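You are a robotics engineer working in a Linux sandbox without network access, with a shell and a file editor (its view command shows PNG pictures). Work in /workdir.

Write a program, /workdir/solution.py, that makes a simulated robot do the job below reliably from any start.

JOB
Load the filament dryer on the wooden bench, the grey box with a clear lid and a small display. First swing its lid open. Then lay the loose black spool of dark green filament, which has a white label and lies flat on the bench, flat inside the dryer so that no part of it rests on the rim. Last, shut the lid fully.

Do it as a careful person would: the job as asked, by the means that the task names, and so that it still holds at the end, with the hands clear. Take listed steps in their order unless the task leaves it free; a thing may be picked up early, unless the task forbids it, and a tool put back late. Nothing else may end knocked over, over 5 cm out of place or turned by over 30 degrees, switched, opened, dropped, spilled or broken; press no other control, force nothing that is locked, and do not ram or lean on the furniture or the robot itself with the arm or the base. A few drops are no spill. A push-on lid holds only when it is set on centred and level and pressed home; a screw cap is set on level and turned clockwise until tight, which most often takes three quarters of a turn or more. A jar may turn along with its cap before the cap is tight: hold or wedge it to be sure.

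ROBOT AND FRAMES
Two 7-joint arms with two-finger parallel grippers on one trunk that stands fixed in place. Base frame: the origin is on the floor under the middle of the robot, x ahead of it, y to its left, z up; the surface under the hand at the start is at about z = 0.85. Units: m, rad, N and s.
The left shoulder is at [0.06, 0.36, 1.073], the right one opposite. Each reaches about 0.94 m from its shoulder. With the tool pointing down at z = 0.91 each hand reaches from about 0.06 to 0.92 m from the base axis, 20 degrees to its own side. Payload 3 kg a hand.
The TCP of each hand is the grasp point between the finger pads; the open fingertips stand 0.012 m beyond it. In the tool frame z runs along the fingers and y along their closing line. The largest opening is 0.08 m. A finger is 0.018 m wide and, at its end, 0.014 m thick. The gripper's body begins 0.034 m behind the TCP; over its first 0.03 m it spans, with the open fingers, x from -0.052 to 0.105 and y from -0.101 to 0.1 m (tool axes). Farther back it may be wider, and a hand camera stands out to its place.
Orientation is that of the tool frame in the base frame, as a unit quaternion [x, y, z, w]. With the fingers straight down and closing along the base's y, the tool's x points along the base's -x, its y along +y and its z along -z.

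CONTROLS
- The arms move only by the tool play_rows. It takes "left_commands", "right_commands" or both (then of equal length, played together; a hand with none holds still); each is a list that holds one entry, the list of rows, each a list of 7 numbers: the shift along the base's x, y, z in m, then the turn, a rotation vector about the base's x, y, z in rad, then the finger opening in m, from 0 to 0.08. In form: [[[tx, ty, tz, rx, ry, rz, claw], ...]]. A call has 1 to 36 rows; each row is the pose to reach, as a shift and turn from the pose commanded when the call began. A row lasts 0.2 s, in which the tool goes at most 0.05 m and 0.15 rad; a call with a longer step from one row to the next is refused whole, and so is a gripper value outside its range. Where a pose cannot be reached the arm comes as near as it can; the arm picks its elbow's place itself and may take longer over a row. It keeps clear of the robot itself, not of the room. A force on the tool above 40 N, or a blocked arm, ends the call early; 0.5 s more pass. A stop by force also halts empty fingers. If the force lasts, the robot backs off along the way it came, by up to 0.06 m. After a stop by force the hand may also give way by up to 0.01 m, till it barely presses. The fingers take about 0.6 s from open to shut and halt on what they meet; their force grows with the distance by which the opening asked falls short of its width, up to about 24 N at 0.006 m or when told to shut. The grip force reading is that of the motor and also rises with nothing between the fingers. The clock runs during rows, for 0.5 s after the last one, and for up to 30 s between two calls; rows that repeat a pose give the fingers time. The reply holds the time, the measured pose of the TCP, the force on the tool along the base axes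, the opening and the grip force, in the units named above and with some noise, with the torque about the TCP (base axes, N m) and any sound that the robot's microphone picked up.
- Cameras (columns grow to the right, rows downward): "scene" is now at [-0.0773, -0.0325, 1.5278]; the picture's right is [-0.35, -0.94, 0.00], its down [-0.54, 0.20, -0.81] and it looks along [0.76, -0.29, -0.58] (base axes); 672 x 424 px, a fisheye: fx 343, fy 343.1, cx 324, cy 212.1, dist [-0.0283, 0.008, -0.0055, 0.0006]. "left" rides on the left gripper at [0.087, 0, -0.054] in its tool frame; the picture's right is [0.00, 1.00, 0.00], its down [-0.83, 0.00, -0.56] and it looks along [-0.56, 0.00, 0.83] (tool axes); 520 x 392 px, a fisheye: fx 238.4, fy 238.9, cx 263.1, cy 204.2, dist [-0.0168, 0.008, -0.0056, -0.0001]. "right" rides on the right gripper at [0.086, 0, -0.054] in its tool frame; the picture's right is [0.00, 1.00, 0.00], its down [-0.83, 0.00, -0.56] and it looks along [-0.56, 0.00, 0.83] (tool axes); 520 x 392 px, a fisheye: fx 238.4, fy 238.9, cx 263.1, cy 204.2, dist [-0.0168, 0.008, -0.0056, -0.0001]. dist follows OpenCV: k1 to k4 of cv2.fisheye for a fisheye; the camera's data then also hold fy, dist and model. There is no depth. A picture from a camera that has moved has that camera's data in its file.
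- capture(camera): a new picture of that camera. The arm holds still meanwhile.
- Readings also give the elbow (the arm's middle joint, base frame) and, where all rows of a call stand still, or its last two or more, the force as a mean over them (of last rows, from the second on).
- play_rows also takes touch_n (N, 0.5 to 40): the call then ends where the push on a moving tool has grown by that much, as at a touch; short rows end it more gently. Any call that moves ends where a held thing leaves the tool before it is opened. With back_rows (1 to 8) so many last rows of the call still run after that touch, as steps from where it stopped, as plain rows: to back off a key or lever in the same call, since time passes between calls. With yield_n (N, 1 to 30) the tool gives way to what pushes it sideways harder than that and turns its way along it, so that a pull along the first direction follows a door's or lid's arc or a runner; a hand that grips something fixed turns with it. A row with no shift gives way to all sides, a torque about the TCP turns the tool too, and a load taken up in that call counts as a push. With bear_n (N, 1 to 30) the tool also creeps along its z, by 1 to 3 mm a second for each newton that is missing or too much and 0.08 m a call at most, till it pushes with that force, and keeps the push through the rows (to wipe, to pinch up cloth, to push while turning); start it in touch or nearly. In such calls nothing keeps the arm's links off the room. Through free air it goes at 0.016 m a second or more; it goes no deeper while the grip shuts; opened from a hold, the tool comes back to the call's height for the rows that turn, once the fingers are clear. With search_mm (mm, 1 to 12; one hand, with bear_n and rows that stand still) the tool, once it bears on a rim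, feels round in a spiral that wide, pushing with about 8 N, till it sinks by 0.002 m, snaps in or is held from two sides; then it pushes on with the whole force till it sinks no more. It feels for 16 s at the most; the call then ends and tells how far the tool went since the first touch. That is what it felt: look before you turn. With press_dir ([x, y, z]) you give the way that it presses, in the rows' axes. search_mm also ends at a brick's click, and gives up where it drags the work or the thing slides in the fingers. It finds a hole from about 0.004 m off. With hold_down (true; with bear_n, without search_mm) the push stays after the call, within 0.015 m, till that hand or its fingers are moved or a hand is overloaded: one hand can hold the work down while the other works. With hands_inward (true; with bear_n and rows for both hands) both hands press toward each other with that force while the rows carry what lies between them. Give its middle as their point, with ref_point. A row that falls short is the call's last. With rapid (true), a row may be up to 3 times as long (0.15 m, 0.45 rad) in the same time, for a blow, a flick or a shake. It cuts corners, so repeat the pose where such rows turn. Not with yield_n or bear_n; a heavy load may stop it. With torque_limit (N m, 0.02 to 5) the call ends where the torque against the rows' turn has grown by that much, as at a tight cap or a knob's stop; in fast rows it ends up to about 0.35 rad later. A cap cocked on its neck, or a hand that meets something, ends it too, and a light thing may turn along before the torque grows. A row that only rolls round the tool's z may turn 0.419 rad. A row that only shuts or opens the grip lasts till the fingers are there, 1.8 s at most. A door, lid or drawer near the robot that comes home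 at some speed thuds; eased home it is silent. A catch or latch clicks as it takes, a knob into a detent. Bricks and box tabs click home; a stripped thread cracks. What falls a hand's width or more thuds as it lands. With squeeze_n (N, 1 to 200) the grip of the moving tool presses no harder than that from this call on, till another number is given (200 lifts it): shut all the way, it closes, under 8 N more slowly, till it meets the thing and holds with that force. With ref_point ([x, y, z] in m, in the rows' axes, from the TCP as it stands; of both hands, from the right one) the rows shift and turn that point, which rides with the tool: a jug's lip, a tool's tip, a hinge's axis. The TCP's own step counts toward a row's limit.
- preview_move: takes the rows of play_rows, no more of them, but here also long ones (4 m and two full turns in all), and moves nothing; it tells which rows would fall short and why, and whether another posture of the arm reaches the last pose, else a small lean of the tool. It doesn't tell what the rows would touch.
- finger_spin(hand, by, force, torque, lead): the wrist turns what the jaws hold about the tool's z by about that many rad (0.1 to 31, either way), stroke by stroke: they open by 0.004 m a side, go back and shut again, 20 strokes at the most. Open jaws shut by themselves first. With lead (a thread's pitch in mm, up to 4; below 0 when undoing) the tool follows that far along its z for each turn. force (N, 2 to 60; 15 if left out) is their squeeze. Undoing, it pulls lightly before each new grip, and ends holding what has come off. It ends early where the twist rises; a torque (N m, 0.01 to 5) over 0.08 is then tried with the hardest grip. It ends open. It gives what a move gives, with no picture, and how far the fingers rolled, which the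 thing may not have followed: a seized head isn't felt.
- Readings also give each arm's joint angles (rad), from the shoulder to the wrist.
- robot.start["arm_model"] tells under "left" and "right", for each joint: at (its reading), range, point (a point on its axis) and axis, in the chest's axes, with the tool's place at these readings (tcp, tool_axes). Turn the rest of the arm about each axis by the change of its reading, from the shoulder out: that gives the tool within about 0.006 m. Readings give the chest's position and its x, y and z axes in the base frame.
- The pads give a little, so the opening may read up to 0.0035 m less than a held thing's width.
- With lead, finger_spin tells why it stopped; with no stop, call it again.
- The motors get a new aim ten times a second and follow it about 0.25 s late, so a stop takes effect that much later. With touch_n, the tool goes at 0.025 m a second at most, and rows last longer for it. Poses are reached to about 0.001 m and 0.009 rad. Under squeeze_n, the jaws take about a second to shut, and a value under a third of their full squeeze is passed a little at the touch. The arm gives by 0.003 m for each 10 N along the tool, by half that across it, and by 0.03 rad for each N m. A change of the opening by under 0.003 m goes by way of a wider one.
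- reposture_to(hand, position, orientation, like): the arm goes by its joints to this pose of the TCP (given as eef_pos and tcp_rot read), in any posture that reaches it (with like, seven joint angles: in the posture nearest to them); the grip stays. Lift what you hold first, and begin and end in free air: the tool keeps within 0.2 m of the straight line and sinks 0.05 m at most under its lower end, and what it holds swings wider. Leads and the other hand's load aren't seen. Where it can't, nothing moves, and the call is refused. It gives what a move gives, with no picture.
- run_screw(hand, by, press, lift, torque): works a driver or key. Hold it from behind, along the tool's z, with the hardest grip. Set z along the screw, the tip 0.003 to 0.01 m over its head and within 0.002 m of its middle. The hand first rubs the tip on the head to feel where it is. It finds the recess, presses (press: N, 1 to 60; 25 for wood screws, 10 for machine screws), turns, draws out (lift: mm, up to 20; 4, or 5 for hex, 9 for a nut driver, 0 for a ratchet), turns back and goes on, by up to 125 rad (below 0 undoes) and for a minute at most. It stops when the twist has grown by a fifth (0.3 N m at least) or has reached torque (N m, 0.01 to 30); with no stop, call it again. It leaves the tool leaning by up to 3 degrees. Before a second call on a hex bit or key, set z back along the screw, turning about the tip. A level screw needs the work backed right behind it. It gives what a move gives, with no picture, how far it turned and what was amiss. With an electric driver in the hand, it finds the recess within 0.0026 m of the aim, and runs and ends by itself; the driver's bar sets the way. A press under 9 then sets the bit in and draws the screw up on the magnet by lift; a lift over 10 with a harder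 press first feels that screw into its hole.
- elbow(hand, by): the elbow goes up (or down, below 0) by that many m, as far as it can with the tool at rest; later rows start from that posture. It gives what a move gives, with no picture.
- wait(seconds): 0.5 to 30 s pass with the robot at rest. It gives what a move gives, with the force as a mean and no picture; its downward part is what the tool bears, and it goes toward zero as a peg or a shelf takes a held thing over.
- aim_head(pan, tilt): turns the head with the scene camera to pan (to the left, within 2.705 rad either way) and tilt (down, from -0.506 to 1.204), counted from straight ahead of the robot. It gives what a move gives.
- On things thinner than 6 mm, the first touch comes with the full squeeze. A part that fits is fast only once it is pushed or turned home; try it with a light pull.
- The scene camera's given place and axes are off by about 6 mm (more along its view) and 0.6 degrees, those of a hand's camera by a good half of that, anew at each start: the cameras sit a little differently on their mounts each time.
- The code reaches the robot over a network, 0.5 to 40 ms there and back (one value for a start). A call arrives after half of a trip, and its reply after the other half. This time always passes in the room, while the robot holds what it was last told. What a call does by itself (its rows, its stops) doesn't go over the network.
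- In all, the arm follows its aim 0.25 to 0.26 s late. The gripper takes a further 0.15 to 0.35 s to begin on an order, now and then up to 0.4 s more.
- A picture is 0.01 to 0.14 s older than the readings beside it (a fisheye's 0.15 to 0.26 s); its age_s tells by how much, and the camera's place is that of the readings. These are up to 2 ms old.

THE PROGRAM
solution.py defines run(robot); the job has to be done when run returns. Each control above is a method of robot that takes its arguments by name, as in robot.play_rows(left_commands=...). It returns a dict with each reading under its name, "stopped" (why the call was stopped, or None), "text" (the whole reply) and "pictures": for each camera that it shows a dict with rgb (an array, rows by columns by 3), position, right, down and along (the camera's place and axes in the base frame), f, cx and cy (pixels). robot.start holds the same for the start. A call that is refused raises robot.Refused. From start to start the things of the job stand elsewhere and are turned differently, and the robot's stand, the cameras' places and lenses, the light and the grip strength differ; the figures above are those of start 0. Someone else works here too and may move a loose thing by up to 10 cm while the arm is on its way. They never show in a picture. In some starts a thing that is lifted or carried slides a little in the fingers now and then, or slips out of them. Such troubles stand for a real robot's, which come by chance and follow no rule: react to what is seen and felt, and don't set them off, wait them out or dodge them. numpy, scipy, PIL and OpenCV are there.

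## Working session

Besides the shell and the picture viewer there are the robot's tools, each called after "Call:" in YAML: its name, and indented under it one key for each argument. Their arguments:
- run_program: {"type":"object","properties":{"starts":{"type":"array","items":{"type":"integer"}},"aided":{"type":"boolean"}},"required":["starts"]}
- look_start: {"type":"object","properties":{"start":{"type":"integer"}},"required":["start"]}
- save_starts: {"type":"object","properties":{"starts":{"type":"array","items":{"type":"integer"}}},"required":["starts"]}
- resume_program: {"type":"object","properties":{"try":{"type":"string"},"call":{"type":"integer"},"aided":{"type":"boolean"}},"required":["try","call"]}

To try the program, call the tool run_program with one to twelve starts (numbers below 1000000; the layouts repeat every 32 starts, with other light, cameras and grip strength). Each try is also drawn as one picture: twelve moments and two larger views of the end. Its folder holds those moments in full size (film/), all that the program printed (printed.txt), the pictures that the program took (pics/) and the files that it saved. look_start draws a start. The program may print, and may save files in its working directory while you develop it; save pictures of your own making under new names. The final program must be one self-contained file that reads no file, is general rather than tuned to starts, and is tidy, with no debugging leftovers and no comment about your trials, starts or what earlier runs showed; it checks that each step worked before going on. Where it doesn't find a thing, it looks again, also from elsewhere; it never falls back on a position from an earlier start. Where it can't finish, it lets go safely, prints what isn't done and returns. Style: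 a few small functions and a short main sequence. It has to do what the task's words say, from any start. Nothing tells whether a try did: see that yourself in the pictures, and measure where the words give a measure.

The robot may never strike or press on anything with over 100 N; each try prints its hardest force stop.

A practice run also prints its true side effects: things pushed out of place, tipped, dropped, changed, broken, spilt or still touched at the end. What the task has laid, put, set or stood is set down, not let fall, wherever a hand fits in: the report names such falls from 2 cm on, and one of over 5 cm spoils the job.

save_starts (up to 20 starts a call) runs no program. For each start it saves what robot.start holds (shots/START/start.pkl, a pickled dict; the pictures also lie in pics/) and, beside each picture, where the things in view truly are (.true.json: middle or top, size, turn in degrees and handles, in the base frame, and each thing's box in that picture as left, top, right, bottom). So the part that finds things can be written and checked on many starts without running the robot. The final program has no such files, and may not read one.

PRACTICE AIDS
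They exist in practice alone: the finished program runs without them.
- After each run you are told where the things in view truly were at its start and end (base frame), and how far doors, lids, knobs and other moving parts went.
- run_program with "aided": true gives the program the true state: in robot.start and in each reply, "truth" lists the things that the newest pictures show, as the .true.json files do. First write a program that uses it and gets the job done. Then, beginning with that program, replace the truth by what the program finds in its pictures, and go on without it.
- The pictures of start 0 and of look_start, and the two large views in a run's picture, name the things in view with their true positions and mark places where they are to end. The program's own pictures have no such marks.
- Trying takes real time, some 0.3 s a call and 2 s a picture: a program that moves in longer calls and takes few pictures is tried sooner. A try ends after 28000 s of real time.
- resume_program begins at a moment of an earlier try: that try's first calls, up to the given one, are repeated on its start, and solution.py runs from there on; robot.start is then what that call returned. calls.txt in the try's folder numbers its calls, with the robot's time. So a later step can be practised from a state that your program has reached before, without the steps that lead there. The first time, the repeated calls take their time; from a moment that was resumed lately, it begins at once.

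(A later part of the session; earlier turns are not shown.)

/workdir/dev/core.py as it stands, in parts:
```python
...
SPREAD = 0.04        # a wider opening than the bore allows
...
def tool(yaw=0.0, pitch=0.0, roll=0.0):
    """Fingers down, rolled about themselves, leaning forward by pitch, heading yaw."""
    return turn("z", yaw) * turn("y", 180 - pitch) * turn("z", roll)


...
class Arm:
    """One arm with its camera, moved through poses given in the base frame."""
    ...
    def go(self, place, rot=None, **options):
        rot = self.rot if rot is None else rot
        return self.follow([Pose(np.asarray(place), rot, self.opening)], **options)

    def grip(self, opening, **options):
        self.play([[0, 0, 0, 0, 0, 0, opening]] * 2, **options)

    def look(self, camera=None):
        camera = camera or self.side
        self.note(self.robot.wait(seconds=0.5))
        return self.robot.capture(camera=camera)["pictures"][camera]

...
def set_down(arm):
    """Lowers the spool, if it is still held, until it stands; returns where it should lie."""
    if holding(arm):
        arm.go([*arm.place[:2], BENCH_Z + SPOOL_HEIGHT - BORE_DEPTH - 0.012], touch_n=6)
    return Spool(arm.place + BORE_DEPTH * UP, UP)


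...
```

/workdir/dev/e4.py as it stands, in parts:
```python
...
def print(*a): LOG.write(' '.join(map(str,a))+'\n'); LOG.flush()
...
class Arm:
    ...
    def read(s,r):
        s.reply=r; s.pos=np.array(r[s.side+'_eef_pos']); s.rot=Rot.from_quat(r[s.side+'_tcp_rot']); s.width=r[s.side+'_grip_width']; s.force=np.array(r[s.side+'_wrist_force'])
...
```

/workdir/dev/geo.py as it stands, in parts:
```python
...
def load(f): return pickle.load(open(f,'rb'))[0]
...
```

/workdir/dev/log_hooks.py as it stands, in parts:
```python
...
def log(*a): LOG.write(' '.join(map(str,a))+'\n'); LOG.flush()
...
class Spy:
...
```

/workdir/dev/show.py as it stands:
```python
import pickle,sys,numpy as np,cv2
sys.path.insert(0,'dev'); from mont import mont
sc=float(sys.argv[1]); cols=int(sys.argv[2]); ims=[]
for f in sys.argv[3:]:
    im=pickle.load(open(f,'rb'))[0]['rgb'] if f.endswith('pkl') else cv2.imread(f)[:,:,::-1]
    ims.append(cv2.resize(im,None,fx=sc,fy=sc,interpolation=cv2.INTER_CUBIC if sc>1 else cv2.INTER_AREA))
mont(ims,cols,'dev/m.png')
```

```bash
cd /workdir && cp dev/core.py dev/core_v1.py; cut -c1-230 runs/025_start134/log.txt | sed -n 28,100p; for d in runs/025_*; do echo $d $(grep -ci "heard\|thud\|click" $d/log.txt); done
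```

```text
 69.2 l survey p=[0.62  0.138 1.161] F=[0.1 0.  0. ] w=0.0797 el=[0.1  0.33 1.4 ] q=[ 0.  -0.1  0.4  2.1 -0.2  0.6 -1. ]  
  SEEN dryer 7 [0.7697, 0.0887, 0.0053, 105.0] [0.78, 0.77, 0.22, 0.22, 0.16] [-1.1 -1.9 -0.1  0.  -0.   0. ]
  SEEN spool 8 ([0.6298, -0.1976, 0.916], 0.0) [0.83, 0.52, 0.45, 0.37, 0.36]
 78.1 l park p=[0.35  0.496 1.303] F=[0.1 0.2 0.9] w=0.0797 el=[-0.06  0.3   1.37] q=[-0.4 -0.7 -0.   2.1  0.   1.7 -0.4]  
  SEEN free [ 0.432 -0.044  0.85 ]
 84.0 r load_spool p=[ 0.631 -0.199  1.024] F=[ 0.6 -0.2  0.9] w=0.0001 el=[ 0.19 -0.32  1.37] q=[ 0.3  0.2 -0.   2.   0.   1.   0.3]  
  SEEN spool 10 ([0.6386, -0.201, 0.916], 0.0) [0.78, 0.29, 0.28, 0.27, 0.26]
 87.9 r hold_spool p=[ 0.636 -0.199  0.946] F=[ 0.4 -0.2  0.1] w=0.0001 el=[ 0.23 -0.31  1.35] q=[ 0.3  0.3 -0.   2.   0.   0.8  0.3]  
 89.4 r hold_spool p=[ 0.638 -0.2    0.929] F=[-0.3  0.2 -0.1] w=0.0044 el=[ 0.23 -0.31  1.34] q=[ 0.3  0.3 -0.   2.   0.   0.8  0.3] STOP  the force on the tool passed its limit at 40 N (the readings are from 
 90.3 r let_go p=[ 0.638 -0.2    0.929] F=[-0.3 -0.3  0.7] w=0.0 el=[ 0.23 -0.31  1.34] q=[ 0.3  0.3 -0.   2.   0.   0.8  0.3]  
 91.4 r let_go p=[ 0.636 -0.201  1.04 ] F=[ 1.1 -0.3 -0.6] w=0.0 el=[ 0.19 -0.33  1.37] q=[ 0.3  0.2 -0.   1.9  0.   1.   0.3]  
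 92.1 r load_spool p=[ 0.639 -0.2    1.025] F=[ 0.8  0.7 -0.1] w=0.0 el=[ 0.2  -0.32  1.37] q=[ 0.3  0.2 -0.   1.9  0.   1.   0.3]  
  SEEN spool 11 ([0.7212, -0.1429, 0.916], 0.0) [0.72, 0.3, 0.27, 0.24, 0.23]
 95.3 r load_spool p=[ 0.722 -0.144  1.024] F=[-0.4 -0.3 -0.1] w=0.0 el=[ 0.27 -0.29  1.31] q=[ 0.3  0.5 -0.   1.5 -0.   1.2  0.3]  
  SEEN spool 12 ([0.7206, -0.1432, 0.916], 0.0) [0.8, 0.29, 0.27, 0.26, 0.21]
 98.5 r hold_spool p=[ 0.721 -0.142  0.948] F=[-0.6  0.  -0.5] w=0.0 el=[ 0.29 -0.28  1.29] q=[ 0.3  0.6  0.   1.6 -0.   1.   0.3]  
100.5 r hold_spool p=[ 0.72  -0.143  0.912] F=[-0.4 -0.1  0. ] w=0.0 el=[ 0.3  -0.28  1.28] q=[ 0.3  0.6  0.   1.6 -0.   0.9  0.3]  
106.2 r hold_spool p=[ 0.72  -0.143  0.912] F=[-2.6  1.1 -0.1] w=0.0231 el=[ 0.3  -0.28  1.28] q=[ 0.3  0.6  0.   1.6 -0.   0.9  0.3]  
107.5 r carry p=[ 0.721 -0.145  0.991] F=[-0.1 -0.1 -9.1] w=0.0231 el=[ 0.28 -0.29  1.3 ] q=[ 0.3  0.5  0.   1.5 -0.   1.1  0.3]  
110.6 r carry p=[ 0.433 -0.044  0.995] F=[ 0.5 -0.4 -6.8] w=0.0231 el=[ 0.1  -0.32  1.4 ] q=[ 0.5 -0.1  0.2  2.4  0.   0.8  0.7]  
115.0 r set_down p=[ 0.432 -0.043  0.912] F=[ 0.2  0.6 -1.5] w=0.023 el=[ 0.15 -0.29  1.38] q=[ 0.5  0.1  0.2  2.4 -0.   0.6  0.7] STOP  the force on the tool changed by as much as was asked; the commanded  
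116.5 r let_go p=[ 0.432 -0.044  0.912] F=[-0.1  0.  -1. ] w=0.0 el=[ 0.14 -0.29  1.38] q=[ 0.5  0.1  0.2  2.4 -0.   0.6  0.7]  
117.7 r let_go p=[ 0.428 -0.045  1.02 ] F=[ 1.2  1.2 -0.2] w=0.0 el=[ 0.09 -0.33  1.4 ] q=[ 0.5 -0.1  0.2  2.4  0.   0.9  0.7]  
118.6 r park p=[ 0.431 -0.044  1.103] F=[ 0.4  0.6 -0.2] w=0.0 el=[ 0.06 -0.34  1.4 ] q=[ 0.5 -0.2  0.2  2.2  0.   1.1  0.7]  
121.7 r park p=[ 0.351 -0.5    1.298] F=[-0.3  0.1 -0.4] w=0.0 el=[-0.09 -0.43  1.35] q=[ 0.3 -0.8 -0.4  2.1 -0.3  1.8 -0.1]  
125.7 l load_spool p=[ 0.433 -0.041  1.024] F=[-0.1  0.  -0.5] w=0.0002 el=[0.16 0.32 1.38] q=[-0.4  0.2  1.3  2.1 -0.2  1.   1. ]  
  SEEN spool 13 ([0.4319, -0.0437, 0.916], 0.0) [0.76, 0.34, 0.32, 0.32, 0.31]
128.5 l hold_spool p=[ 0.43  -0.045  0.945] F=[-0.7 -0.1 -0.7] w=0.0002 el=[0.22 0.32 1.35] q=[-0.2  0.4  1.1  2.2 -0.4  0.8  1.1]  
130.4 l hold_spool p=[ 0.432 -0.042  0.911] F=[-0.6  0.3 -0.6] w=0.0002 el=[0.24 0.32 1.34] q=[-0.2  0.4  1.   2.2 -0.5  0.8  1.2]  
136.1 l hold_spool p=[ 0.432 -0.042  0.911] F=[ 0.  -0.2 -0.6] w=0.0234 el=[0.24 0.32 1.34] q=[-0.2  0.4  1.   2.2 -0.5  0.8  1.2]  
137.4 l carry p=[ 0.434 -0.041  0.996] F=[ 0.6  0.5 -8.2] w=0.0234 el=[0.18 0.33 1.37] q=[-0.4  0.2  1.2  2.2 -0.3  0.9  1. ]  
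140.9 l carry p=[0.771 0.084 0.997] F=[ 0.2 -0.7 -8. ] w=0.0234 el=[0.35 0.32 1.22] q=[-0.   0.9  0.8  1.  -0.6  1.4  0.6]  
143.8 l set_down p=[0.77  0.084 0.951] F=[ 0.5  0.1 -2.7] w=0.0234 el=[0.36 0.32 1.2 ] q=[-0.1  1.   0.8  1.1 -0.6  1.3  0.6] STOP  the force on the tool changed by as much as was asked; the commanded  
145.5 l let_go p=[0.769 0.084 0.951] F=[-0.2 -0.4  0.6] w=0.0 el=[0.36 0.33 1.2 ] q=[-0.1  1.   0.8  1.1 -0.6  1.3  0.6]  
146.6 l let_go p=[0.769 0.085 1.063] F=[ 0.4 -0.1 -0.9] w=0.0 el=[0.34 0.3  1.22] q=[-0.   0.9  0.8  0.9 -0.6  1.5  0.6]  
147.3 l load_spool p=[0.771 0.084 1.064] F=[-0.1  0.7  1.1] w=0.0 el=[0.34 0.3  1.22] q=[ 0.   0.9  0.8  0.9 -0.6  1.5  0.6]  
  SEEN spool 14 ([0.7684, 0.084, 0.956], 0.0) [0.74, 0.27, 0.22, 0.22, 0.21]
151.2 l survey p=[0.578 0.092 1.169] F=[-0.6 -1.  -0.4] w=0.08 el=[0.1  0.3  1.39] q=[-0.5 -0.1  1.   2.  -0.   1.   0.5]  
152.1 l unwind p=[0.578 0.092 1.169] F=[-0.8  0.2 -0.6] w=0.08 el=[0.1  0.3  1.39] q=[-0.5 -0.1  1.   2.  -0.   1.   0.5]  ['left OOR: row 1']
156.5 l survey p=[0.622 0.136 1.159] F=[-0.2  0.4 -0.4] w=0.08 el=[0.09 0.31 1.4 ] q=[-0.4 -0.1  0.8  2.1 -0.2  0.6 -1.1]  
  SEEN dryer 16 [0.7703, 0.0886, 0.0497, 105.0] [0.67, 0.67, 0.15, 0.15, 0.14] [-1.2 -1.6  0.7  0.1 -0.   0. ]
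162.2 l slide_onto p=[0.878 0.21  1.15 ] F=[-0.5 -0.8 -0.2] w=0.04 el=[0.3  0.34 1.3 ] q=[ 0.1  0.6  0.   1.4 -1.1  0.1  1.2]  
163.1 l slide_onto p=[0.923 0.209 1.128] F=[-1.   0.2  0.5] w=0.04 el=[0.34 0.34 1.25] q=[ 0.1  0.8  0.1  1.2 -1.   0.2  1. ]  
165.0 l slide_onto p=[0.952 0.209 1.114] F=[-0.2 -0.3  0.8] w=0.04 el=[0.36 0.34 1.21] q=[ 0.   0.9  0.2  1.  -1.   0.2  0.9]  
169.6 l swing_by_wall p=[0.952 0.21  1.114] F=[0.5 3.9 2. ] w=0.0041 el=[0.36 0.33 1.21] q=[ 0.   0.9  0.1  1.  -1.   0.2  0.9]  
170.5 l swing_by_wall p=[0.952 0.21  1.114] F=[0.4 0.6 0.3] w=0.0041 el=[0.36 0.33 1.21] q=[ 0.   0.9  0.1  1.  -1.   0.2  0.9]  
174.2 l swing_by_wall p=[0.835 0.21  1.113] F=[-0.1  0.8  4.2] w=0.0041 el=[0.27 0.31 1.31] q=[ 0.3  0.5 -0.3  1.6 -1.5  0.   1.6]  
175.9 l swing_by_wall p=[0.834 0.21  1.113] F=[0.6 1.  0. ] w=0.0399 el=[0.27 0.31 1.31] q=[ 0.3  0.5 -0.3  1.6 -1.5  0.   1.7]  
177.2 l swing_by_wall p=[0.774 0.21  1.14 ] F=[0.6 0.2 0.7] w=0.0399 el=[0.22 0.32 1.36] q=[ 0.4  0.3 -0.3  1.8 -1.7  0.   1.8]  
179.9 l survey p=[0.583 0.089 1.172] F=[-0.3 -0.9 -0.2] w=0.0799 el=[0.12 0.33 1.39] q=[ 0.4 -0.1  0.1  1.9 -0.1  1.   0.6]  
180.7 l unwind p=[0.583 0.089 1.172] F=[-0.7  1.1 -0.7] w=0.0799 el=[0.12 0.33 1.39] q=[ 0.4 -0.1  0.1  1.9 -0.1  1.   0.6]  ['left OOR: row 1']
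185.8 l survey p=[0.617 0.138 1.162] F=[0.  0.5 0.4] w=0.0799 el=[0.1  0.34 1.4 ] q=[ 0.4 -0.1 -0.   2.1 -0.3  0.7 -0.9]  
  SEEN dryer 18 [0.7702, 0.0885, -0.0395, 72.9641] [0.67, 0.67, 0.16, 0.16, 0.16] [-1.9 -2.1  1.4  0.  -0.   0.1]
189.9 l slide_onto p=[0.807 0.103 1.251] F=[ 0.5 -0.9  1.3] w=0.0245 el=[0.26 0.28 1.32] q=[ 0.4  0.5 -0.   1.2 -0.3  1.  -1.1]  
191.0 l slide_onto p=[0.836 0.101 1.215] F=[-0.1  0.2 -0.8] w=0.0245 el=[0.29 0.27 1.29] q=[ 0.4  0.6 -0.   1.1 -0.2  0.9 -1.1]  
192.9 l slide_onto p=[0.855 0.101 1.186] F=[-0.6 -0.3  0. ] w=0.0245 el=[0.3  0.27 1.27] q=[ 0.4  0.7 -0.   1.  -0.2  0.9 -1.1]  
198.0 l swing_by_tab p=[0.65  0.097 1.   ] F=[-2.6  0.4 -0.9] w=0.055 el=[0.19 0.29 1.36] q=[ 0.7  0.2 -0.3  2.1 -1.4  0.2  0.2]  
202.7 l swing_by_tab p=[0.635 0.101 0.966] F=[ 0.2  0.3 -0.4] w=0.0548 el=[0.2  0.28 1.36] q=[ 0.7  0.3 -0.3  2.1 -1.7  0.2  0.5]  
204.4 l swing_by_tab p=[0.575 0.102 1.018] F=[ 0.2  0.3 -1. ] w=0.0548 el=[0.14 0.32 1.39] q=[ 0.7  0.  -0.3  2.3 -1.6  0.3  0.3]  
207.8 l survey p=[0.581 0.09  1.171] F=[ 0.3 -0.2 -0.6] w=0.0798 el=[0.12 0.33 1.39] q=[ 0.7 -0.1 -0.2  1.9 -0.2  1.   0.6]  
208.6 l unwind p=[0.581 0.09  1.171] F=[-0.3  0.3 -0.5] w=0.0798 el=[0.12 0.33 1.39] q=[ 0.7 -0.1 -0.2  1.9 -0.2  1.   0.6]  ['left OOR: row 1']
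213.0 l survey p=[0.62  0.137 1.16 ] F=[ 0.2  0.6 -0.4] w=0.0798 el=[0.11 0.35 1.4 ] q=[ 0.7 -0.1 -0.3  2.1 -0.4  0.7 -0.9]  
  SEEN dryer 20 [0.77, 0.0877, -0.0905, 0.141] [0.64, 0.64, 0.21, 0.16, 0.13] [-2.4 -2.3  0.2  0.  -0.   0.1]
219.0 l park p=[0.349 0.501 1.302] F=[ 0.2 -0.9 -0.4] w=0.0798 el=[-0.09  0.43  1.35] q=[ 0.3 -0.8 -0.4  2.1 -0.3  1.8 -0.1]  
219.7 r park p=[ 0.351 -0.5    1.3  ] F=[-0.5  0.4 -0.1] w=0.0 el=[-0.09 -0.43  1.35] q=[ 0.3 -0.8 -0.4  2.1 -0.3  1.8 -0.1]  
runs/025_start128 0
runs/025_start129 0
runs/025_start130 0
runs/025_start131 0
runs/025_start132 0
runs/025_start133 0
runs/025_start134 0
runs/025_start135 0
runs/025_start136 0
runs/025_start137 0
runs/025_start138 0
runs/025_start139 0
```

View /workdir/runs/025_start134/film.png

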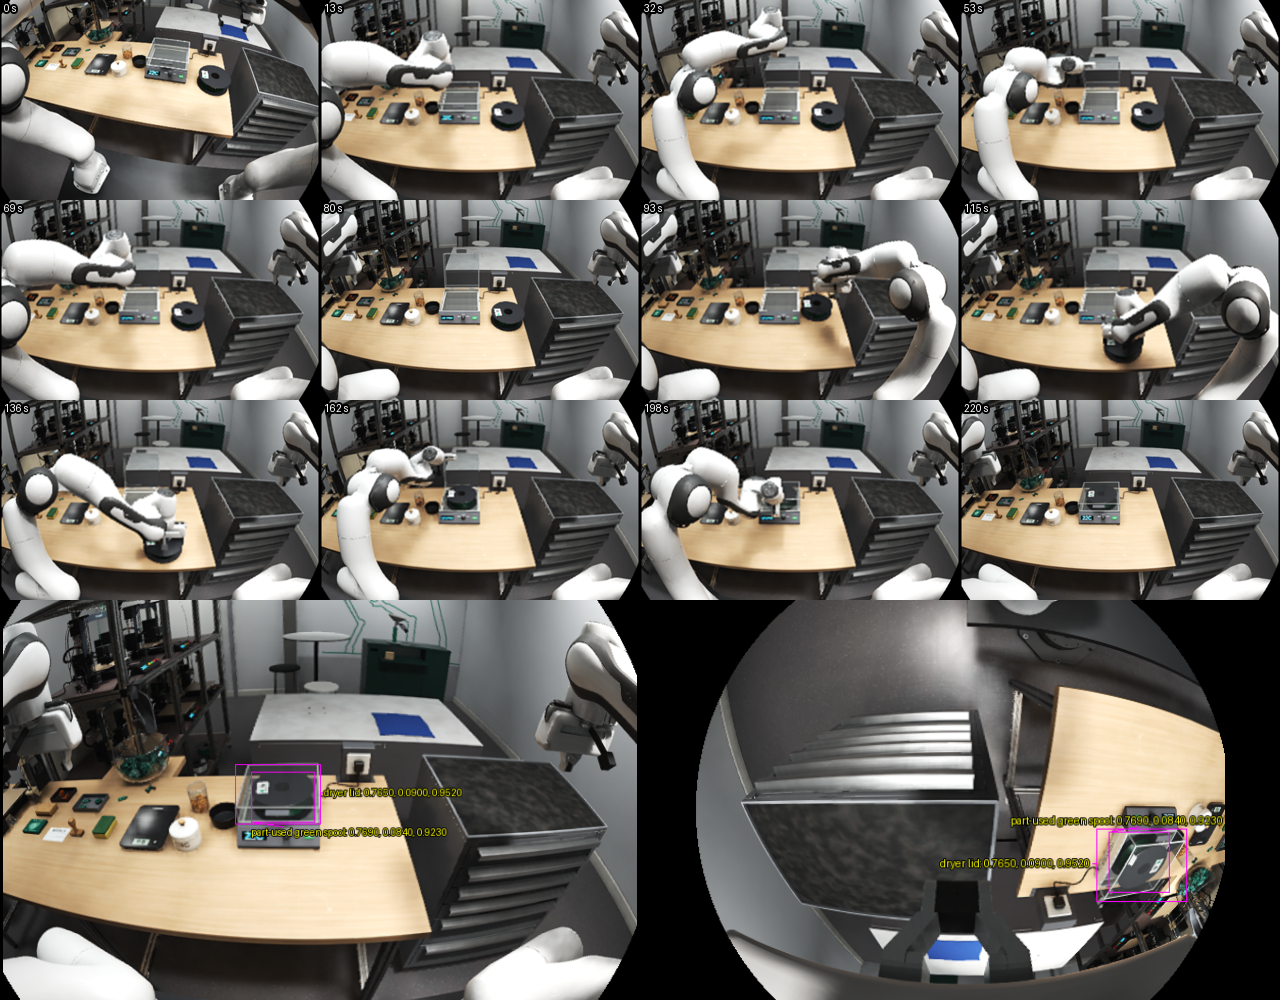

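```bash
cd /workdir && python - <<'E'
import glob,json,numpy as np
rows=[]
for s in range(32):
    fs=glob.glob(f'shots/{s}/pics/*scene*.true.json')+glob.glob(f'shots/{s}/*scene*.true.json')
    if not fs: print(s,'none'); continue
    t=json.load(open(fs[0])); t=t if isinstance(t,list) else t.get('things',t)
    sp=[x for x in t if 'spool' in x['name']]; dr=[x for x in t if x['name']=='filament dryer']
    if not sp: print(s,'no spool'); continue
    c=np.array(sp[0].get('centre') or sp[0].get('middle'))
    print(s,np.round(c,3),dr and dr[0].get('top'),'L',round(np.linalg.norm(c[:2]-[.06,.36]),3),'R',round(np.linalg.norm(c[:2]-[.06,-.36]),3))
E
for d in runs/025_*; do echo "== $d"; grep "SEEN spool" $d/log.txt | cut -c1-70; done
```

```text
0 [ 0.421 -0.135  0.883] [0.67, 0.14, 0.89] L 0.613 R 0.425
1 [ 0.573 -0.195  0.883] [0.77, 0.09, 0.89] L 0.756 R 0.539
2 [ 0.617 -0.135  0.883] [0.77, 0.14, 0.89] L 0.745 R 0.601
3 [ 0.519 -0.155  0.883] [0.72, 0.09, 0.89] L 0.69 R 0.503
4 [ 0.533 -0.128  0.883] [0.77, 0.14, 0.89] L 0.68 R 0.527
5 [ 0.502 -0.153  0.883] [0.72, 0.14, 0.89] L 0.677 R 0.488
6 [ 0.639 -0.198  0.883] [0.77, 0.09, 0.89] L 0.804 R 0.601
7 [ 0.512 -0.197  0.883] [0.72, 0.09, 0.89] L 0.717 R 0.48
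8 [ 0.538 -0.187  0.883] [0.72, 0.09, 0.89] L 0.726 R 0.508
9 [ 0.538 -0.113  0.883] [0.67, 0.14, 0.89] L 0.672 R 0.538
10 [ 0.533 -0.146  0.883] [0.72, 0.14, 0.89] L 0.693 R 0.519
11 [ 0.423 -0.153  0.883] [0.72, 0.14, 0.89] L 0.628 R 0.418
12 [ 0.606 -0.145  0.883] [0.77, 0.14, 0.89] L 0.744 R 0.587
13 [ 0.435 -0.161  0.883] [0.67, 0.14, 0.89] L 0.642 R 0.425
14 [ 0.364 -0.126  0.883] [0.67, 0.14, 0.89] L 0.573 R 0.384
15 [ 0.428 -0.094  0.883] [0.72, 0.19, 0.89] L 0.584 R 0.454
16 [ 0.492 -0.171  0.883] [0.67, 0.14, 0.89] L 0.685 R 0.472
17 [ 0.722 -0.113  0.883] [0.77, 0.14, 0.89] L 0.814 R 0.707
18 [ 0.708 -0.192  0.883] [0.77, 0.09, 0.89] L 0.851 R 0.669
19 [ 0.504 -0.143  0.883] [0.77, 0.14, 0.89] L 0.671 R 0.494
20 [ 0.548 -0.135  0.883] [0.72, 0.14, 0.89] L 0.695 R 0.537
21 [ 0.482 -0.149  0.883] [0.77, 0.14, 0.89] L 0.661 R 0.472
22 [ 0.449 -0.122  0.883] [0.72, 0.14, 0.89] L 0.619 R 0.456
23 [ 0.425 -0.147  0.883] [0.72, 0.14, 0.89] L 0.625 R 0.423
24 [ 0.486 -0.138  0.883] [0.77, 0.14, 0.89] L 0.655 R 0.48
25 [ 0.584 -0.099  0.883] [0.72, 0.19, 0.89] L 0.697 R 0.585
26 [ 0.595 -0.191  0.883] [0.77, 0.09, 0.89] L 0.768 R 0.561
27 [ 0.647 -0.193  0.883] [0.72, 0.09, 0.89] L 0.806 R 0.61
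28 [ 0.597 -0.185  0.883] [0.77, 0.09, 0.89] L 0.765 R 0.565
29 [ 0.588 -0.123  0.883] [0.72, 0.14, 0.89] L 0.716 R 0.579
30 [ 0.489 -0.15   0.883] [0.67, 0.14, 0.89] L 0.666 R 0.478
31 [ 0.534 -0.141  0.883] [0.72, 0.14, 0.89] L 0.69 R 0.522
== runs/025_start128
  SEEN spool 8 ([0.421, -0.1361, 0.916], 0.0) [0.87, 0.49, 0.42, 0.38,
  SEEN spool 9 ([0.4202, -0.1326, 0.916], 0.0) [0.78, 0.41, 0.41, 0.38
  SEEN spool 10 ([0.6711, 0.1436, 0.956], 0.0) [0.78, 0.33, 0.32, 0.26
== runs/025_start129
  SEEN spool 8 ([0.5823, -0.192, 0.916], 0.0) [0.84, 0.74, 0.55, 0.41,
  SEEN spool 9 ([0.5718, -0.1929, 0.916], 0.0) [0.74, 0.37, 0.35, 0.33
  SEEN spool 10 ([0.5098, -0.1554, 0.916], 0.0) [0.58, 0.38, 0.33, 0.3
  SEEN spool 11 ([0.5101, -0.1549, 0.916], 0.0) [0.77, 0.39, 0.37, 0.3
  SEEN spool 12 ([0.7712, 0.0909, 0.956], 0.0) [0.77, 0.32, 0.31, 0.3,
== runs/025_start130
  SEEN spool 8 ([0.616, -0.1402, 0.916], 0.0) [0.85, 0.71, 0.51, 0.42,
  SEEN spool 9 ([0.6149, -0.1347, 0.916], 0.0) [0.77, 0.43, 0.37, 0.35
  SEEN spool 10 ([0.7707, 0.1407, 0.956], 0.0) [0.78, 0.29, 0.27, 0.22
== runs/025_start131
  SEEN spool 8 ([0.5198, -0.1651, 0.916], 0.0) [0.91, 0.73, 0.52, 0.47
  SEEN spool 9 ([0.5182, -0.1532, 0.916], 0.0) [0.75, 0.34, 0.32, 0.31
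  SEEN spool 10 ([0.7191, 0.0923, 0.956], 0.0) [0.75, 0.38, 0.33, 0.26
== runs/025_start132
  SEEN spool 8 ([0.5456, -0.1213, 0.916], 0.0) [0.83, 0.65, 0.48, 0.47
  SEEN spool 9 ([0.5316, -0.1281, 0.916], 0.0) [0.77, 0.39, 0.32, 0.27
  SEEN spool 10 ([0.7703, 0.1379, 0.956], 0.0) [0.8, 0.31, 0.3, 0.28, 
== runs/025_start133
  SEEN spool 8 ([0.5058, -0.1555, 0.916], 0.0) [0.91, 0.7, 0.52, 0.44,
  SEEN spool 9 ([0.5026, -0.1549, 0.916], 0.0) [0.79, 0.32, 0.32, 0.31
  SEEN spool 10 ([0.553, -0.1156, 0.916], 0.0) [0.72, 0.36, 0.35, 0.29
  SEEN spool 11 ([0.5526, -0.1157, 0.916], 0.0) [0.8, 0.34, 0.34, 0.29
  SEEN spool 12 ([0.7203, 0.14, 0.956], 0.0) [0.76, 0.41, 0.33, 0.31, 
== runs/025_start134
  SEEN spool 8 ([0.6298, -0.1976, 0.916], 0.0) [0.83, 0.52, 0.45, 0.37
  SEEN spool 10 ([0.6386, -0.201, 0.916], 0.0) [0.78, 0.29, 0.28, 0.27
  SEEN spool 11 ([0.7212, -0.1429, 0.916], 0.0) [0.72, 0.3, 0.27, 0.24
  SEEN spool 12 ([0.7206, -0.1432, 0.916], 0.0) [0.8, 0.29, 0.27, 0.26
  SEEN spool 13 ([0.4319, -0.0437, 0.916], 0.0) [0.76, 0.34, 0.32, 0.3
  SEEN spool 14 ([0.7684, 0.084, 0.956], 0.0) [0.74, 0.27, 0.22, 0.22,
== runs/025_start135
  SEEN spool 8 ([0.5127, -0.1965, 0.916], 0.0) [0.8, 0.53, 0.44, 0.4, 
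  SEEN spool 9 ([0.5134, -0.1961, 0.916], 0.0) [0.71, 0.36, 0.34, 0.28
  SEEN spool 10 ([0.7204, 0.0904, 0.956], 0.0) [0.76, 0.34, 0.26, 0.26
== runs/025_start136
  SEEN spool 8 ([0.544, -0.1838, 0.916], 0.0) [0.87, 0.64, 0.48, 0.38,
  SEEN spool 9 ([0.537, -0.1868, 0.916], 0.0) [0.77, 0.35, 0.31, 0.29,
  SEEN spool 10 ([0.4596, -0.1482, 0.916], 0.0) [0.58, 0.34, 0.31, 0.3
  SEEN spool 11 ([0.4602, -0.149, 0.916], 0.0) [0.77, 0.42, 0.34, 0.34
  SEEN spool 12 ([0.7201, 0.0883, 0.956], 0.0) [0.79, 0.35, 0.3, 0.3, 
== runs/025_start137
  SEEN spool 8 ([0.5451, -0.1038, 0.916], 0.0) [0.85, 0.6, 0.49, 0.32,
  SEEN spool 9 ([0.5386, -0.1112, 0.916], 0.0) [0.78, 0.4, 0.39, 0.34,
  SEEN spool 10 ([0.6705, 0.1472, 0.956], 0.0) [0.75, 0.39, 0.36, 0.28
== runs/025_start138
  SEEN spool 8 ([0.5375, -0.1418, 0.916], 0.0) [0.84, 0.58, 0.45, 0.42
  SEEN spool 9 ([0.5313, -0.1465, 0.916], 0.0) [0.77, 0.34, 0.34, 0.3,
  SEEN spool 10 ([0.4853, -0.1096, 0.916], 0.0) [0.61, 0.34, 0.3, 0.29
  SEEN spool 11 ([0.4847, -0.1095, 0.916], 0.0) [0.79, 0.37, 0.34, 0.3
  SEEN spool 12 ([0.7198, 0.1319, 0.956], 0.0) [0.74, 0.27, 0.26, 0.25
== runs/025_start139
  SEEN spool 8 ([0.4292, -0.1538, 0.916], 0.0) [0.88, 0.48, 0.4, 0.31,
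  SEEN spool 9 ([0.4237, -0.1516, 0.916], 0.0) [0.76, 0.35, 0.33, 0.32
  SEEN spool 10 ([0.7232, 0.1402, 0.956], 0.0) [0.77, 0.3, 0.25, 0.22,
```

```bash
cd /workdir && for s in 137 138 130; do echo == $s; grep -E "SEEN dryer 7|hold_spool|carry|set_down|let_go|SEEN spool" runs/025_start$s/log.txt | cut -c1-140 | tail -12; done
```

```text
== 137
  SEEN dryer 7 [0.6716, 0.1415, 0.2361, 105.0] [0.76, 0.76, 0.12] [ 0.1 -1.1  0.1 -0.   0.   0. ]
  SEEN spool 8 ([0.5451, -0.1038, 0.916], 0.0) [0.85, 0.6, 0.49, 0.32, 0.29]
  SEEN spool 9 ([0.5386, -0.1112, 0.916], 0.0) [0.78, 0.4, 0.39, 0.34, 0.33]
 85.3 l hold_spool p=[ 0.539 -0.112  0.946] F=[-0.2 -0.3 -0.3] w=0.0001 el=[0.24 0.23 1.31] q=[ 0.5  0.5  0.3  1.7 -0.2  1.   0.9]  
 87.2 l hold_spool p=[ 0.539 -0.111  0.912] F=[-0.2  0.   0.1] w=0.0001 el=[0.25 0.22 1.3 ] q=[ 0.5  0.6  0.3  1.7 -0.2  0.9  0.9]  
 92.9 l hold_spool p=[ 0.539 -0.111  0.912] F=[ 0.2 -0.2  0.6] w=0.0258 el=[0.25 0.22 1.3 ] q=[ 0.5  0.6  0.3  1.7 -0.2  0.9  0.9]  
 94.2 l carry p=[ 0.539 -0.11   0.994] F=[ 0.1  0.3 -8.9] w=0.0258 el=[0.23 0.24 1.32] q=[ 0.5  0.5  0.3  1.7 -0.2  1.1  0.9]  
 97.1 l carry p=[0.672 0.141 0.994] F=[-0.6 -0.6 -7.9] w=0.0259 el=[0.25 0.31 1.33] q=[ 0.2  0.4  0.2  1.8 -0.1  1.   0.4]  
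 99.9 l set_down p=[0.672 0.141 0.952] F=[-0.7  0.2 -1.1] w=0.0259 el=[0.26 0.31 1.33] q=[ 0.2  0.4  0.2  1.8 -0.1  0.9  0.4] STOP  the forc
101.6 l let_go p=[0.671 0.141 0.952] F=[ 0.1 -0.1 -0.9] w=0.0 el=[0.26 0.31 1.33] q=[ 0.2  0.4  0.2  1.8 -0.1  0.9  0.4]  
102.7 l let_go p=[0.672 0.14  1.061] F=[ 0.   0.  -1.2] w=0.0 el=[0.23 0.31 1.35] q=[ 0.2  0.3  0.2  1.7 -0.1  1.2  0.4]  
  SEEN spool 10 ([0.6705, 0.1472, 0.956], 0.0) [0.75, 0.39, 0.36, 0.28, 0.27]
== 138
 89.3 l let_go p=[ 0.532 -0.145  1.038] F=[ 0.7  0.6 -0.1] w=0.0 el=[0.24 0.23 1.31] q=[ 0.5  0.5  0.4  1.5 -0.2  1.2  0.9]  
  SEEN spool 10 ([0.4853, -0.1096, 0.916], 0.0) [0.61, 0.34, 0.3, 0.29, 0.29]
  SEEN spool 11 ([0.4847, -0.1095, 0.916], 0.0) [0.79, 0.37, 0.34, 0.33, 0.31]
 96.0 l hold_spool p=[ 0.484 -0.109  0.946] F=[ 0.3  0.3 -0.8] w=0.0 el=[0.22 0.25 1.33] q=[ 0.4  0.4  0.4  1.9 -0.2  0.9  1. ]  
 97.9 l hold_spool p=[ 0.485 -0.109  0.912] F=[-1.1 -0.1 -0.2] w=0.0 el=[0.24 0.24 1.32] q=[ 0.5  0.5  0.4  1.9 -0.2  0.8  1. ]  
103.6 l hold_spool p=[ 0.485 -0.109  0.912] F=[-0.5 -0.5 -0.2] w=0.024 el=[0.24 0.24 1.32] q=[ 0.5  0.5  0.4  1.9 -0.2  0.8  1. ]  
104.9 l carry p=[ 0.485 -0.109  0.993] F=[-0.3 -0.3 -7.6] w=0.0243 el=[0.21 0.25 1.34] q=[ 0.4  0.4  0.4  1.8 -0.2  1.   0.9]  
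108.2 l carry p=[0.72  0.139 0.995] F=[-0.5 -0.6 -7.7] w=0.0244 el=[0.29 0.32 1.3 ] q=[ 0.1  0.5  0.3  1.5 -0.2  1.1  0.4]  
111.1 l set_down p=[0.72  0.138 0.952] F=[ 0.1 -0.2 -1.5] w=0.0244 el=[0.3  0.31 1.29] q=[ 0.1  0.6  0.3  1.6 -0.2  1.   0.4] STOP  the forc
112.4 l let_go p=[0.719 0.138 0.952] F=[-0.1  0.4  0.2] w=0.0001 el=[0.3  0.31 1.29] q=[ 0.1  0.6  0.3  1.6 -0.2  1.   0.4]  
113.5 l let_go p=[0.719 0.138 1.064] F=[-0.3 -0.1 -0.2] w=0.0001 el=[0.27 0.31 1.32] q=[ 0.1  0.5  0.3  1.4 -0.1  1.2  0.4]  
  SEEN spool 12 ([0.7198, 0.1319, 0.956], 0.0) [0.74, 0.27, 0.26, 0.25, 0.24]
== 130
  SEEN dryer 7 [0.7687, 0.1399, -0.328, 105.0] [0.81, 0.81, 0.18, 0.16, 0.15] [ 0.4 -0.6  1.3 -0.   0.   0. ]
  SEEN spool 8 ([0.616, -0.1402, 0.916], 0.0) [0.85, 0.71, 0.51, 0.42, 0.38]
  SEEN spool 9 ([0.6149, -0.1347, 0.916], 0.0) [0.77, 0.43, 0.37, 0.35, 0.32]
 79.6 l hold_spool p=[ 0.613 -0.134  0.946] F=[-0.6  0.7  0.7] w=0.0001 el=[0.3  0.22 1.25] q=[ 0.4  0.8  0.4  1.3 -0.3  1.1  0.9]  
 81.5 l hold_spool p=[ 0.615 -0.134  0.912] F=[-0.1  0.4 -0.3] w=0.0001 el=[0.31 0.21 1.23] q=[ 0.4  0.8  0.4  1.3 -0.4  1.1  0.9]  
 87.2 l hold_spool p=[ 0.614 -0.134  0.912] F=[-1.7 -1.1  0.4] w=0.0257 el=[0.31 0.21 1.23] q=[ 0.4  0.8  0.4  1.3 -0.4  1.1  0.9]  
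 88.5 l carry p=[ 0.616 -0.136  0.993] F=[-0.8  0.5 -8.9] w=0.0257 el=[0.29 0.22 1.25] q=[ 0.4  0.8  0.5  1.2 -0.3  1.2  0.9]  
 91.6 l carry p=[0.769 0.138 0.996] F=[-0.2 -0.9 -7.8] w=0.0258 el=[0.33 0.32 1.25] q=[ 0.   0.7  0.4  1.2 -0.3  1.2  0.4]  
 94.5 l set_down p=[0.77  0.14  0.952] F=[0.2 0.2 0.6] w=0.0258 el=[0.33 0.32 1.24] q=[ 0.   0.8  0.4  1.3 -0.3  1.1  0.4] STOP  the force o
 96.1 l let_go p=[0.77  0.14  0.951] F=[ 0.  -0.5 -0.5] w=0.0001 el=[0.33 0.32 1.24] q=[ 0.   0.8  0.4  1.3 -0.3  1.1  0.4]  
 97.3 l let_go p=[0.768 0.141 1.059] F=[ 0.  -0.2  0.5] w=0.0001 el=[0.32 0.32 1.26] q=[ 0.   0.7  0.4  1.1 -0.3  1.4  0.4]  
  SEEN spool 10 ([0.7707, 0.1407, 0.956], 0.0) [0.78, 0.29, 0.27, 0.22, 0.22]
```

```bash
cd /workdir && python - <<'E'
import glob,re,numpy as np
out=[]
for f in sorted(glob.glob('runs/0*/log.txt')):
    L=open(f).read().split('\n'); last=None; d=None
    for l in L:
        m=re.search(r'SEEN dryer \d+ \[([-\d.]+), ([-\d.]+)',l)
        if m: d=np.array(m.groups(),float)
        m=re.search(r' l set_down p=\[ *([-\d.]+) +([-\d.]+) +([-\d.]+) *\].* w=([\d.]+)',l)
        if m: last=np.array(m.groups(),float)
        m=re.search(r'SEEN spool \d+ \(\[([-\d.]+), ([-\d.]+), 0.956',l)
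        if m and last is not None:
            s=np.array(m.groups(),float); print(f.split('/')[1],'spool-tcp',np.round((s-last[:2])*1e3),'tcp-dryer',np.round((last[:2]-d)*1e3),'w',last[3]); last=None
E
```

```text
025_start128 spool-tcp [0. 3.] tcp-dryer [ 1. -0.] w 0.0251
025_start129 spool-tcp [-2. -0.] tcp-dryer [ 3. -0.] w 0.0261
025_start130 spool-tcp [1. 1.] tcp-dryer [1. 0.] w 0.0258
025_start131 spool-tcp [-1.  1.] tcp-dryer [ 0. -0.] w 0.0244
025_start132 spool-tcp [-1. -0.] tcp-dryer [ 2. -1.] w 0.0256
025_start133 spool-tcp [-2.  1.] tcp-dryer [2. 1.] w 0.024
025_start134 spool-tcp [-2.  0.] tcp-dryer [ 0. -5.] w 0.0234
025_start135 spool-tcp [-2.  0.] tcp-dryer [0. 0.] w 0.0239
025_start136 spool-tcp [-1.  0.] tcp-dryer [ 2. -1.] w 0.0238
025_start137 spool-tcp [-2.  6.] tcp-dryer [ 0. -1.] w 0.0259
025_start138 spool-tcp [-0. -6.] tcp-dryer [ 1. -0.] w 0.0244
025_start139 spool-tcp [1. 1.] tcp-dryer [ 1. -2.] w 0.0244
```

```bash
cd /workdir && sed -n 38,58p runs/025_start137/calls.txt | cut -c1-150; cat dev/mk.sh
```

```text
38 74.1 s play_rows
39 75.1 s wait
40 75.1 s capture
41 76.8 s aim_head
42 77.8 s wait
43 77.8 s capture
44 82.2 s play_rows
45 83.2 s wait
46 83.2 s capture
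47 85.3 s play_rows
48 87.2 s play_rows
49 92.9 s play_rows
50 94.2 s play_rows
51 97.1 s play_rows
52 99.9 s play_rows
53 101.6 s play_rows
54 102.7 s play_rows
55 103.4 s play_rows
56 104.4 s wait
57 104.4 s capture
58 107.9 s play_rows
#!/bin/bash
cat dev/core.py dev/log_hooks.py > solution.py; sed "s/__CASES__/$2/" dev/$1.py >> solution.py; python -c "import ast;ast.parse(open('solution.py').read())"
```

```bash
cd /workdir && cat > dev/h5.py <<'E'

def run(robot):
    R=Spy(robot); a=Arm(R,'left'); a.opening=0.0
    def st(tag):
        p=a.look(); t=K.get('part-used green spool',{})
        from PIL import Image; Image.fromarray(p['rgb']).save(f'v_{tag}.png')
        print(tag,np.round(a.place,4),a.width,t.get('centre'),t.get('tilt'),t.get('yaw'))
    st('in'); a.grip(SPREAD); st('spread')
    a.go([*a.place[:2],0.995],step=0.025); st('up')
    a.go([0.6716,0.1415,0.995],tool(),step=0.025); st('over')
    set_down(a); st('down'); a.grip(0.0); st('shut'); a.go(a.place+[0,0,.11]); st('out')
E
dev/mk.sh h5 x
```

```text
(no output)
```

Call:
resume_program:
  try: "025_start137"
  call: 48
  aided: true

```text
start 137: the program ran to its end; ended at 111 s after 20 calls; force stops 0; side effects: none; picture: runs/026_start137/film.png
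truly, at the start (base frame, m): dryer lid middle [0.665, 0.14, 0.952], turned to -0.0 degrees (shut 0.0, open 105.0); part-used green spool middle [0.538, -0.113, 0.883], turned -11.0 degrees; filament dryer top [0.67, 0.14, 0.89], turned -90.0 degrees
truly, at the end (base frame, m): dryer lid middle [0.868, 0.141, 1.029], turned to 105.0 degrees (shut 0.0, open 105.0); part-used green spool middle [0.671, 0.146, 0.923], turned -8.0 degrees; filament dryer top [0.67, 0.14, 0.89], turned -90.0 degrees; filament dryer middle [0.642, 0.14, 0.881], turned -90.0 degrees; heat dial middle [0.507, 0.115, 0.896], turned to 0.0 degrees (shut -60.0, open 60.0); start key middle [0.512, 0.05, 0.891], slid to -0.0 (shut 0.0, open 0.003); bead dish middle [0.625, 0.325, 0.871], turned -90.0 degrees; filament dryer cord middle [0.809, -0.061, 0.86]; beaker of drying beads middle [0.69, 0.43, 0.898], turned -90.0 degrees; filament dryer plug middle [0.838, -0.13, 0.935], turned -90.0 degrees; lid middle [0.52, 0.43, 0.918], turned -90.0 degrees; gift tin middle [0.52, 0.43, 0.88], turned -90.0 degrees
truly, parts that move: dryer lid turns from 0 (shut) to 105 (open) degrees: -0 at the start, -0 to 105 on the way, 105 at the end; heat dial turns from -60 (shut) to 60 (open) degrees: -0 at the start, -0 to -0 on the way, 0 at the end; start key slides from 0 (shut) to 3 (open) mm: -0 at the start, -0 to -0 on the way, -0 at the end; bench scale tare button slides from 0 (shut) to 2 (open) mm: -0 at the start, -0 to -0 on the way, -0 at the end
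in [ 0.5396 -0.1111  0.9129] 0.0 [0.538, -0.113, 0.883] 0 -11.0
spread [ 0.5395 -0.1113  0.9131] 0.026 [0.538, -0.111, 0.883] 0 -9.0
up [ 0.5384 -0.1108  0.9929] 0.0257 [0.537, -0.11, 0.962] 0 -9.0
over [0.6732 0.1411 0.9932] 0.0258 [0.672, 0.142, 0.963] 0 -9.0
down [0.6724 0.141  0.9534] 0.0258 [0.671, 0.141, 0.923] 0 -9.0
shut [0.6723 0.1415 0.9534] 0.0 [0.671, 0.146, 0.923] 0 -8.0
out [0.6725 0.1402 1.0627] 0.0 [0.671, 0.146, 0.923] 0 -8.0
```

```bash
cd /workdir && ls runs/026_start137 | head -30; python dev/show.py 1.2 2 runs/026_start137/v_in.png runs/026_start137/v_spread.png runs/026_start137/v_down.png runs/026_start137/v_shut.png; cat runs/026_start137/log.txt | cut -c1-150
```

```text
01_st_left.pkl
02_st_left.pkl
03_st_left.pkl
04_st_left.pkl
05_st_left.pkl
06_st_left.pkl
07_st_left.pkl
calls.txt
film
film.png
log.txt
pics
printed.txt
solution.py
v_down.png
v_in.png
v_out.png
v_over.png
v_shut.png
v_spread.png
v_up.png
 87.2 l __init__ p=[ 0.54  -0.111  0.913] F=[-0.3  0.2  0.8] w=0.0 el=[0.25 0.22 1.3 ] q=[ 0.5  0.6  0.3  1.7 -0.2  0.9  0.9]  
    shot 1 st TRUE lid 105.0 dryer [0.67, 0.14, 0.89] 0.0 spool [0.538, -0.113, 0.883] 0
 94.8 l run p=[ 0.54  -0.111  0.913] F=[-0.1 -0.4  2.2] w=0.026 el=[0.25 0.22 1.3 ] q=[ 0.5  0.6  0.3  1.7 -0.2  0.9  0.9]  
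    shot 2 st TRUE lid 105.0 dryer [0.67, 0.14, 0.89] 0.0 spool [0.538, -0.111, 0.883] 0
 97.2 l run p=[ 0.538 -0.111  0.993] F=[ 0.4 -0.2 -8.5] w=0.0257 el=[0.23 0.24 1.32] q=[ 0.5  0.5  0.3  1.7 -0.2  1.   0.9]  
    shot 3 st TRUE lid 105.0 dryer [0.67, 0.14, 0.89] 0.0 spool [0.537, -0.11, 0.962] 0
101.4 l run p=[0.673 0.141 0.993] F=[ 0.3 -0.4 -8.3] w=0.0257 el=[0.25 0.31 1.33] q=[ 0.2  0.4  0.2  1.7 -0.1  1.   0.4]  
    shot 4 st TRUE lid 105.0 dryer [0.67, 0.14, 0.89] 0.0 spool [0.672, 0.142, 0.963] 0
105.2 l set_down p=[0.672 0.141 0.953] F=[ 0.3  0.6 -1. ] w=0.0258 el=[0.26 0.31 1.33] q=[ 0.2  0.4  0.2  1.8 -0.1  0.9  0.4] STOP  the force on the t
    shot 5 st TRUE lid 105.0 dryer [0.67, 0.14, 0.89] 0.0 spool [0.671, 0.141, 0.923] 0
108.0 l run p=[0.672 0.142 0.953] F=[-0.5  0.   0.4] w=0.0 el=[0.26 0.31 1.33] q=[ 0.2  0.4  0.2  1.8 -0.1  0.9  0.4]  
    shot 6 st TRUE lid 105.0 dryer [0.67, 0.14, 0.89] 0.0 spool [0.671, 0.146, 0.923] 0
110.3 l run p=[0.672 0.14  1.063] F=[ 0.4 -0.5  0.6] w=0.0 el=[0.23 0.31 1.35] q=[ 0.2  0.3  0.2  1.7 -0.1  1.2  0.4]  
    shot 7 st TRUE lid 105.0 dryer [0.67, 0.14, 0.89] 0.0 spool [0.671, 0.146, 0.923] 0
```

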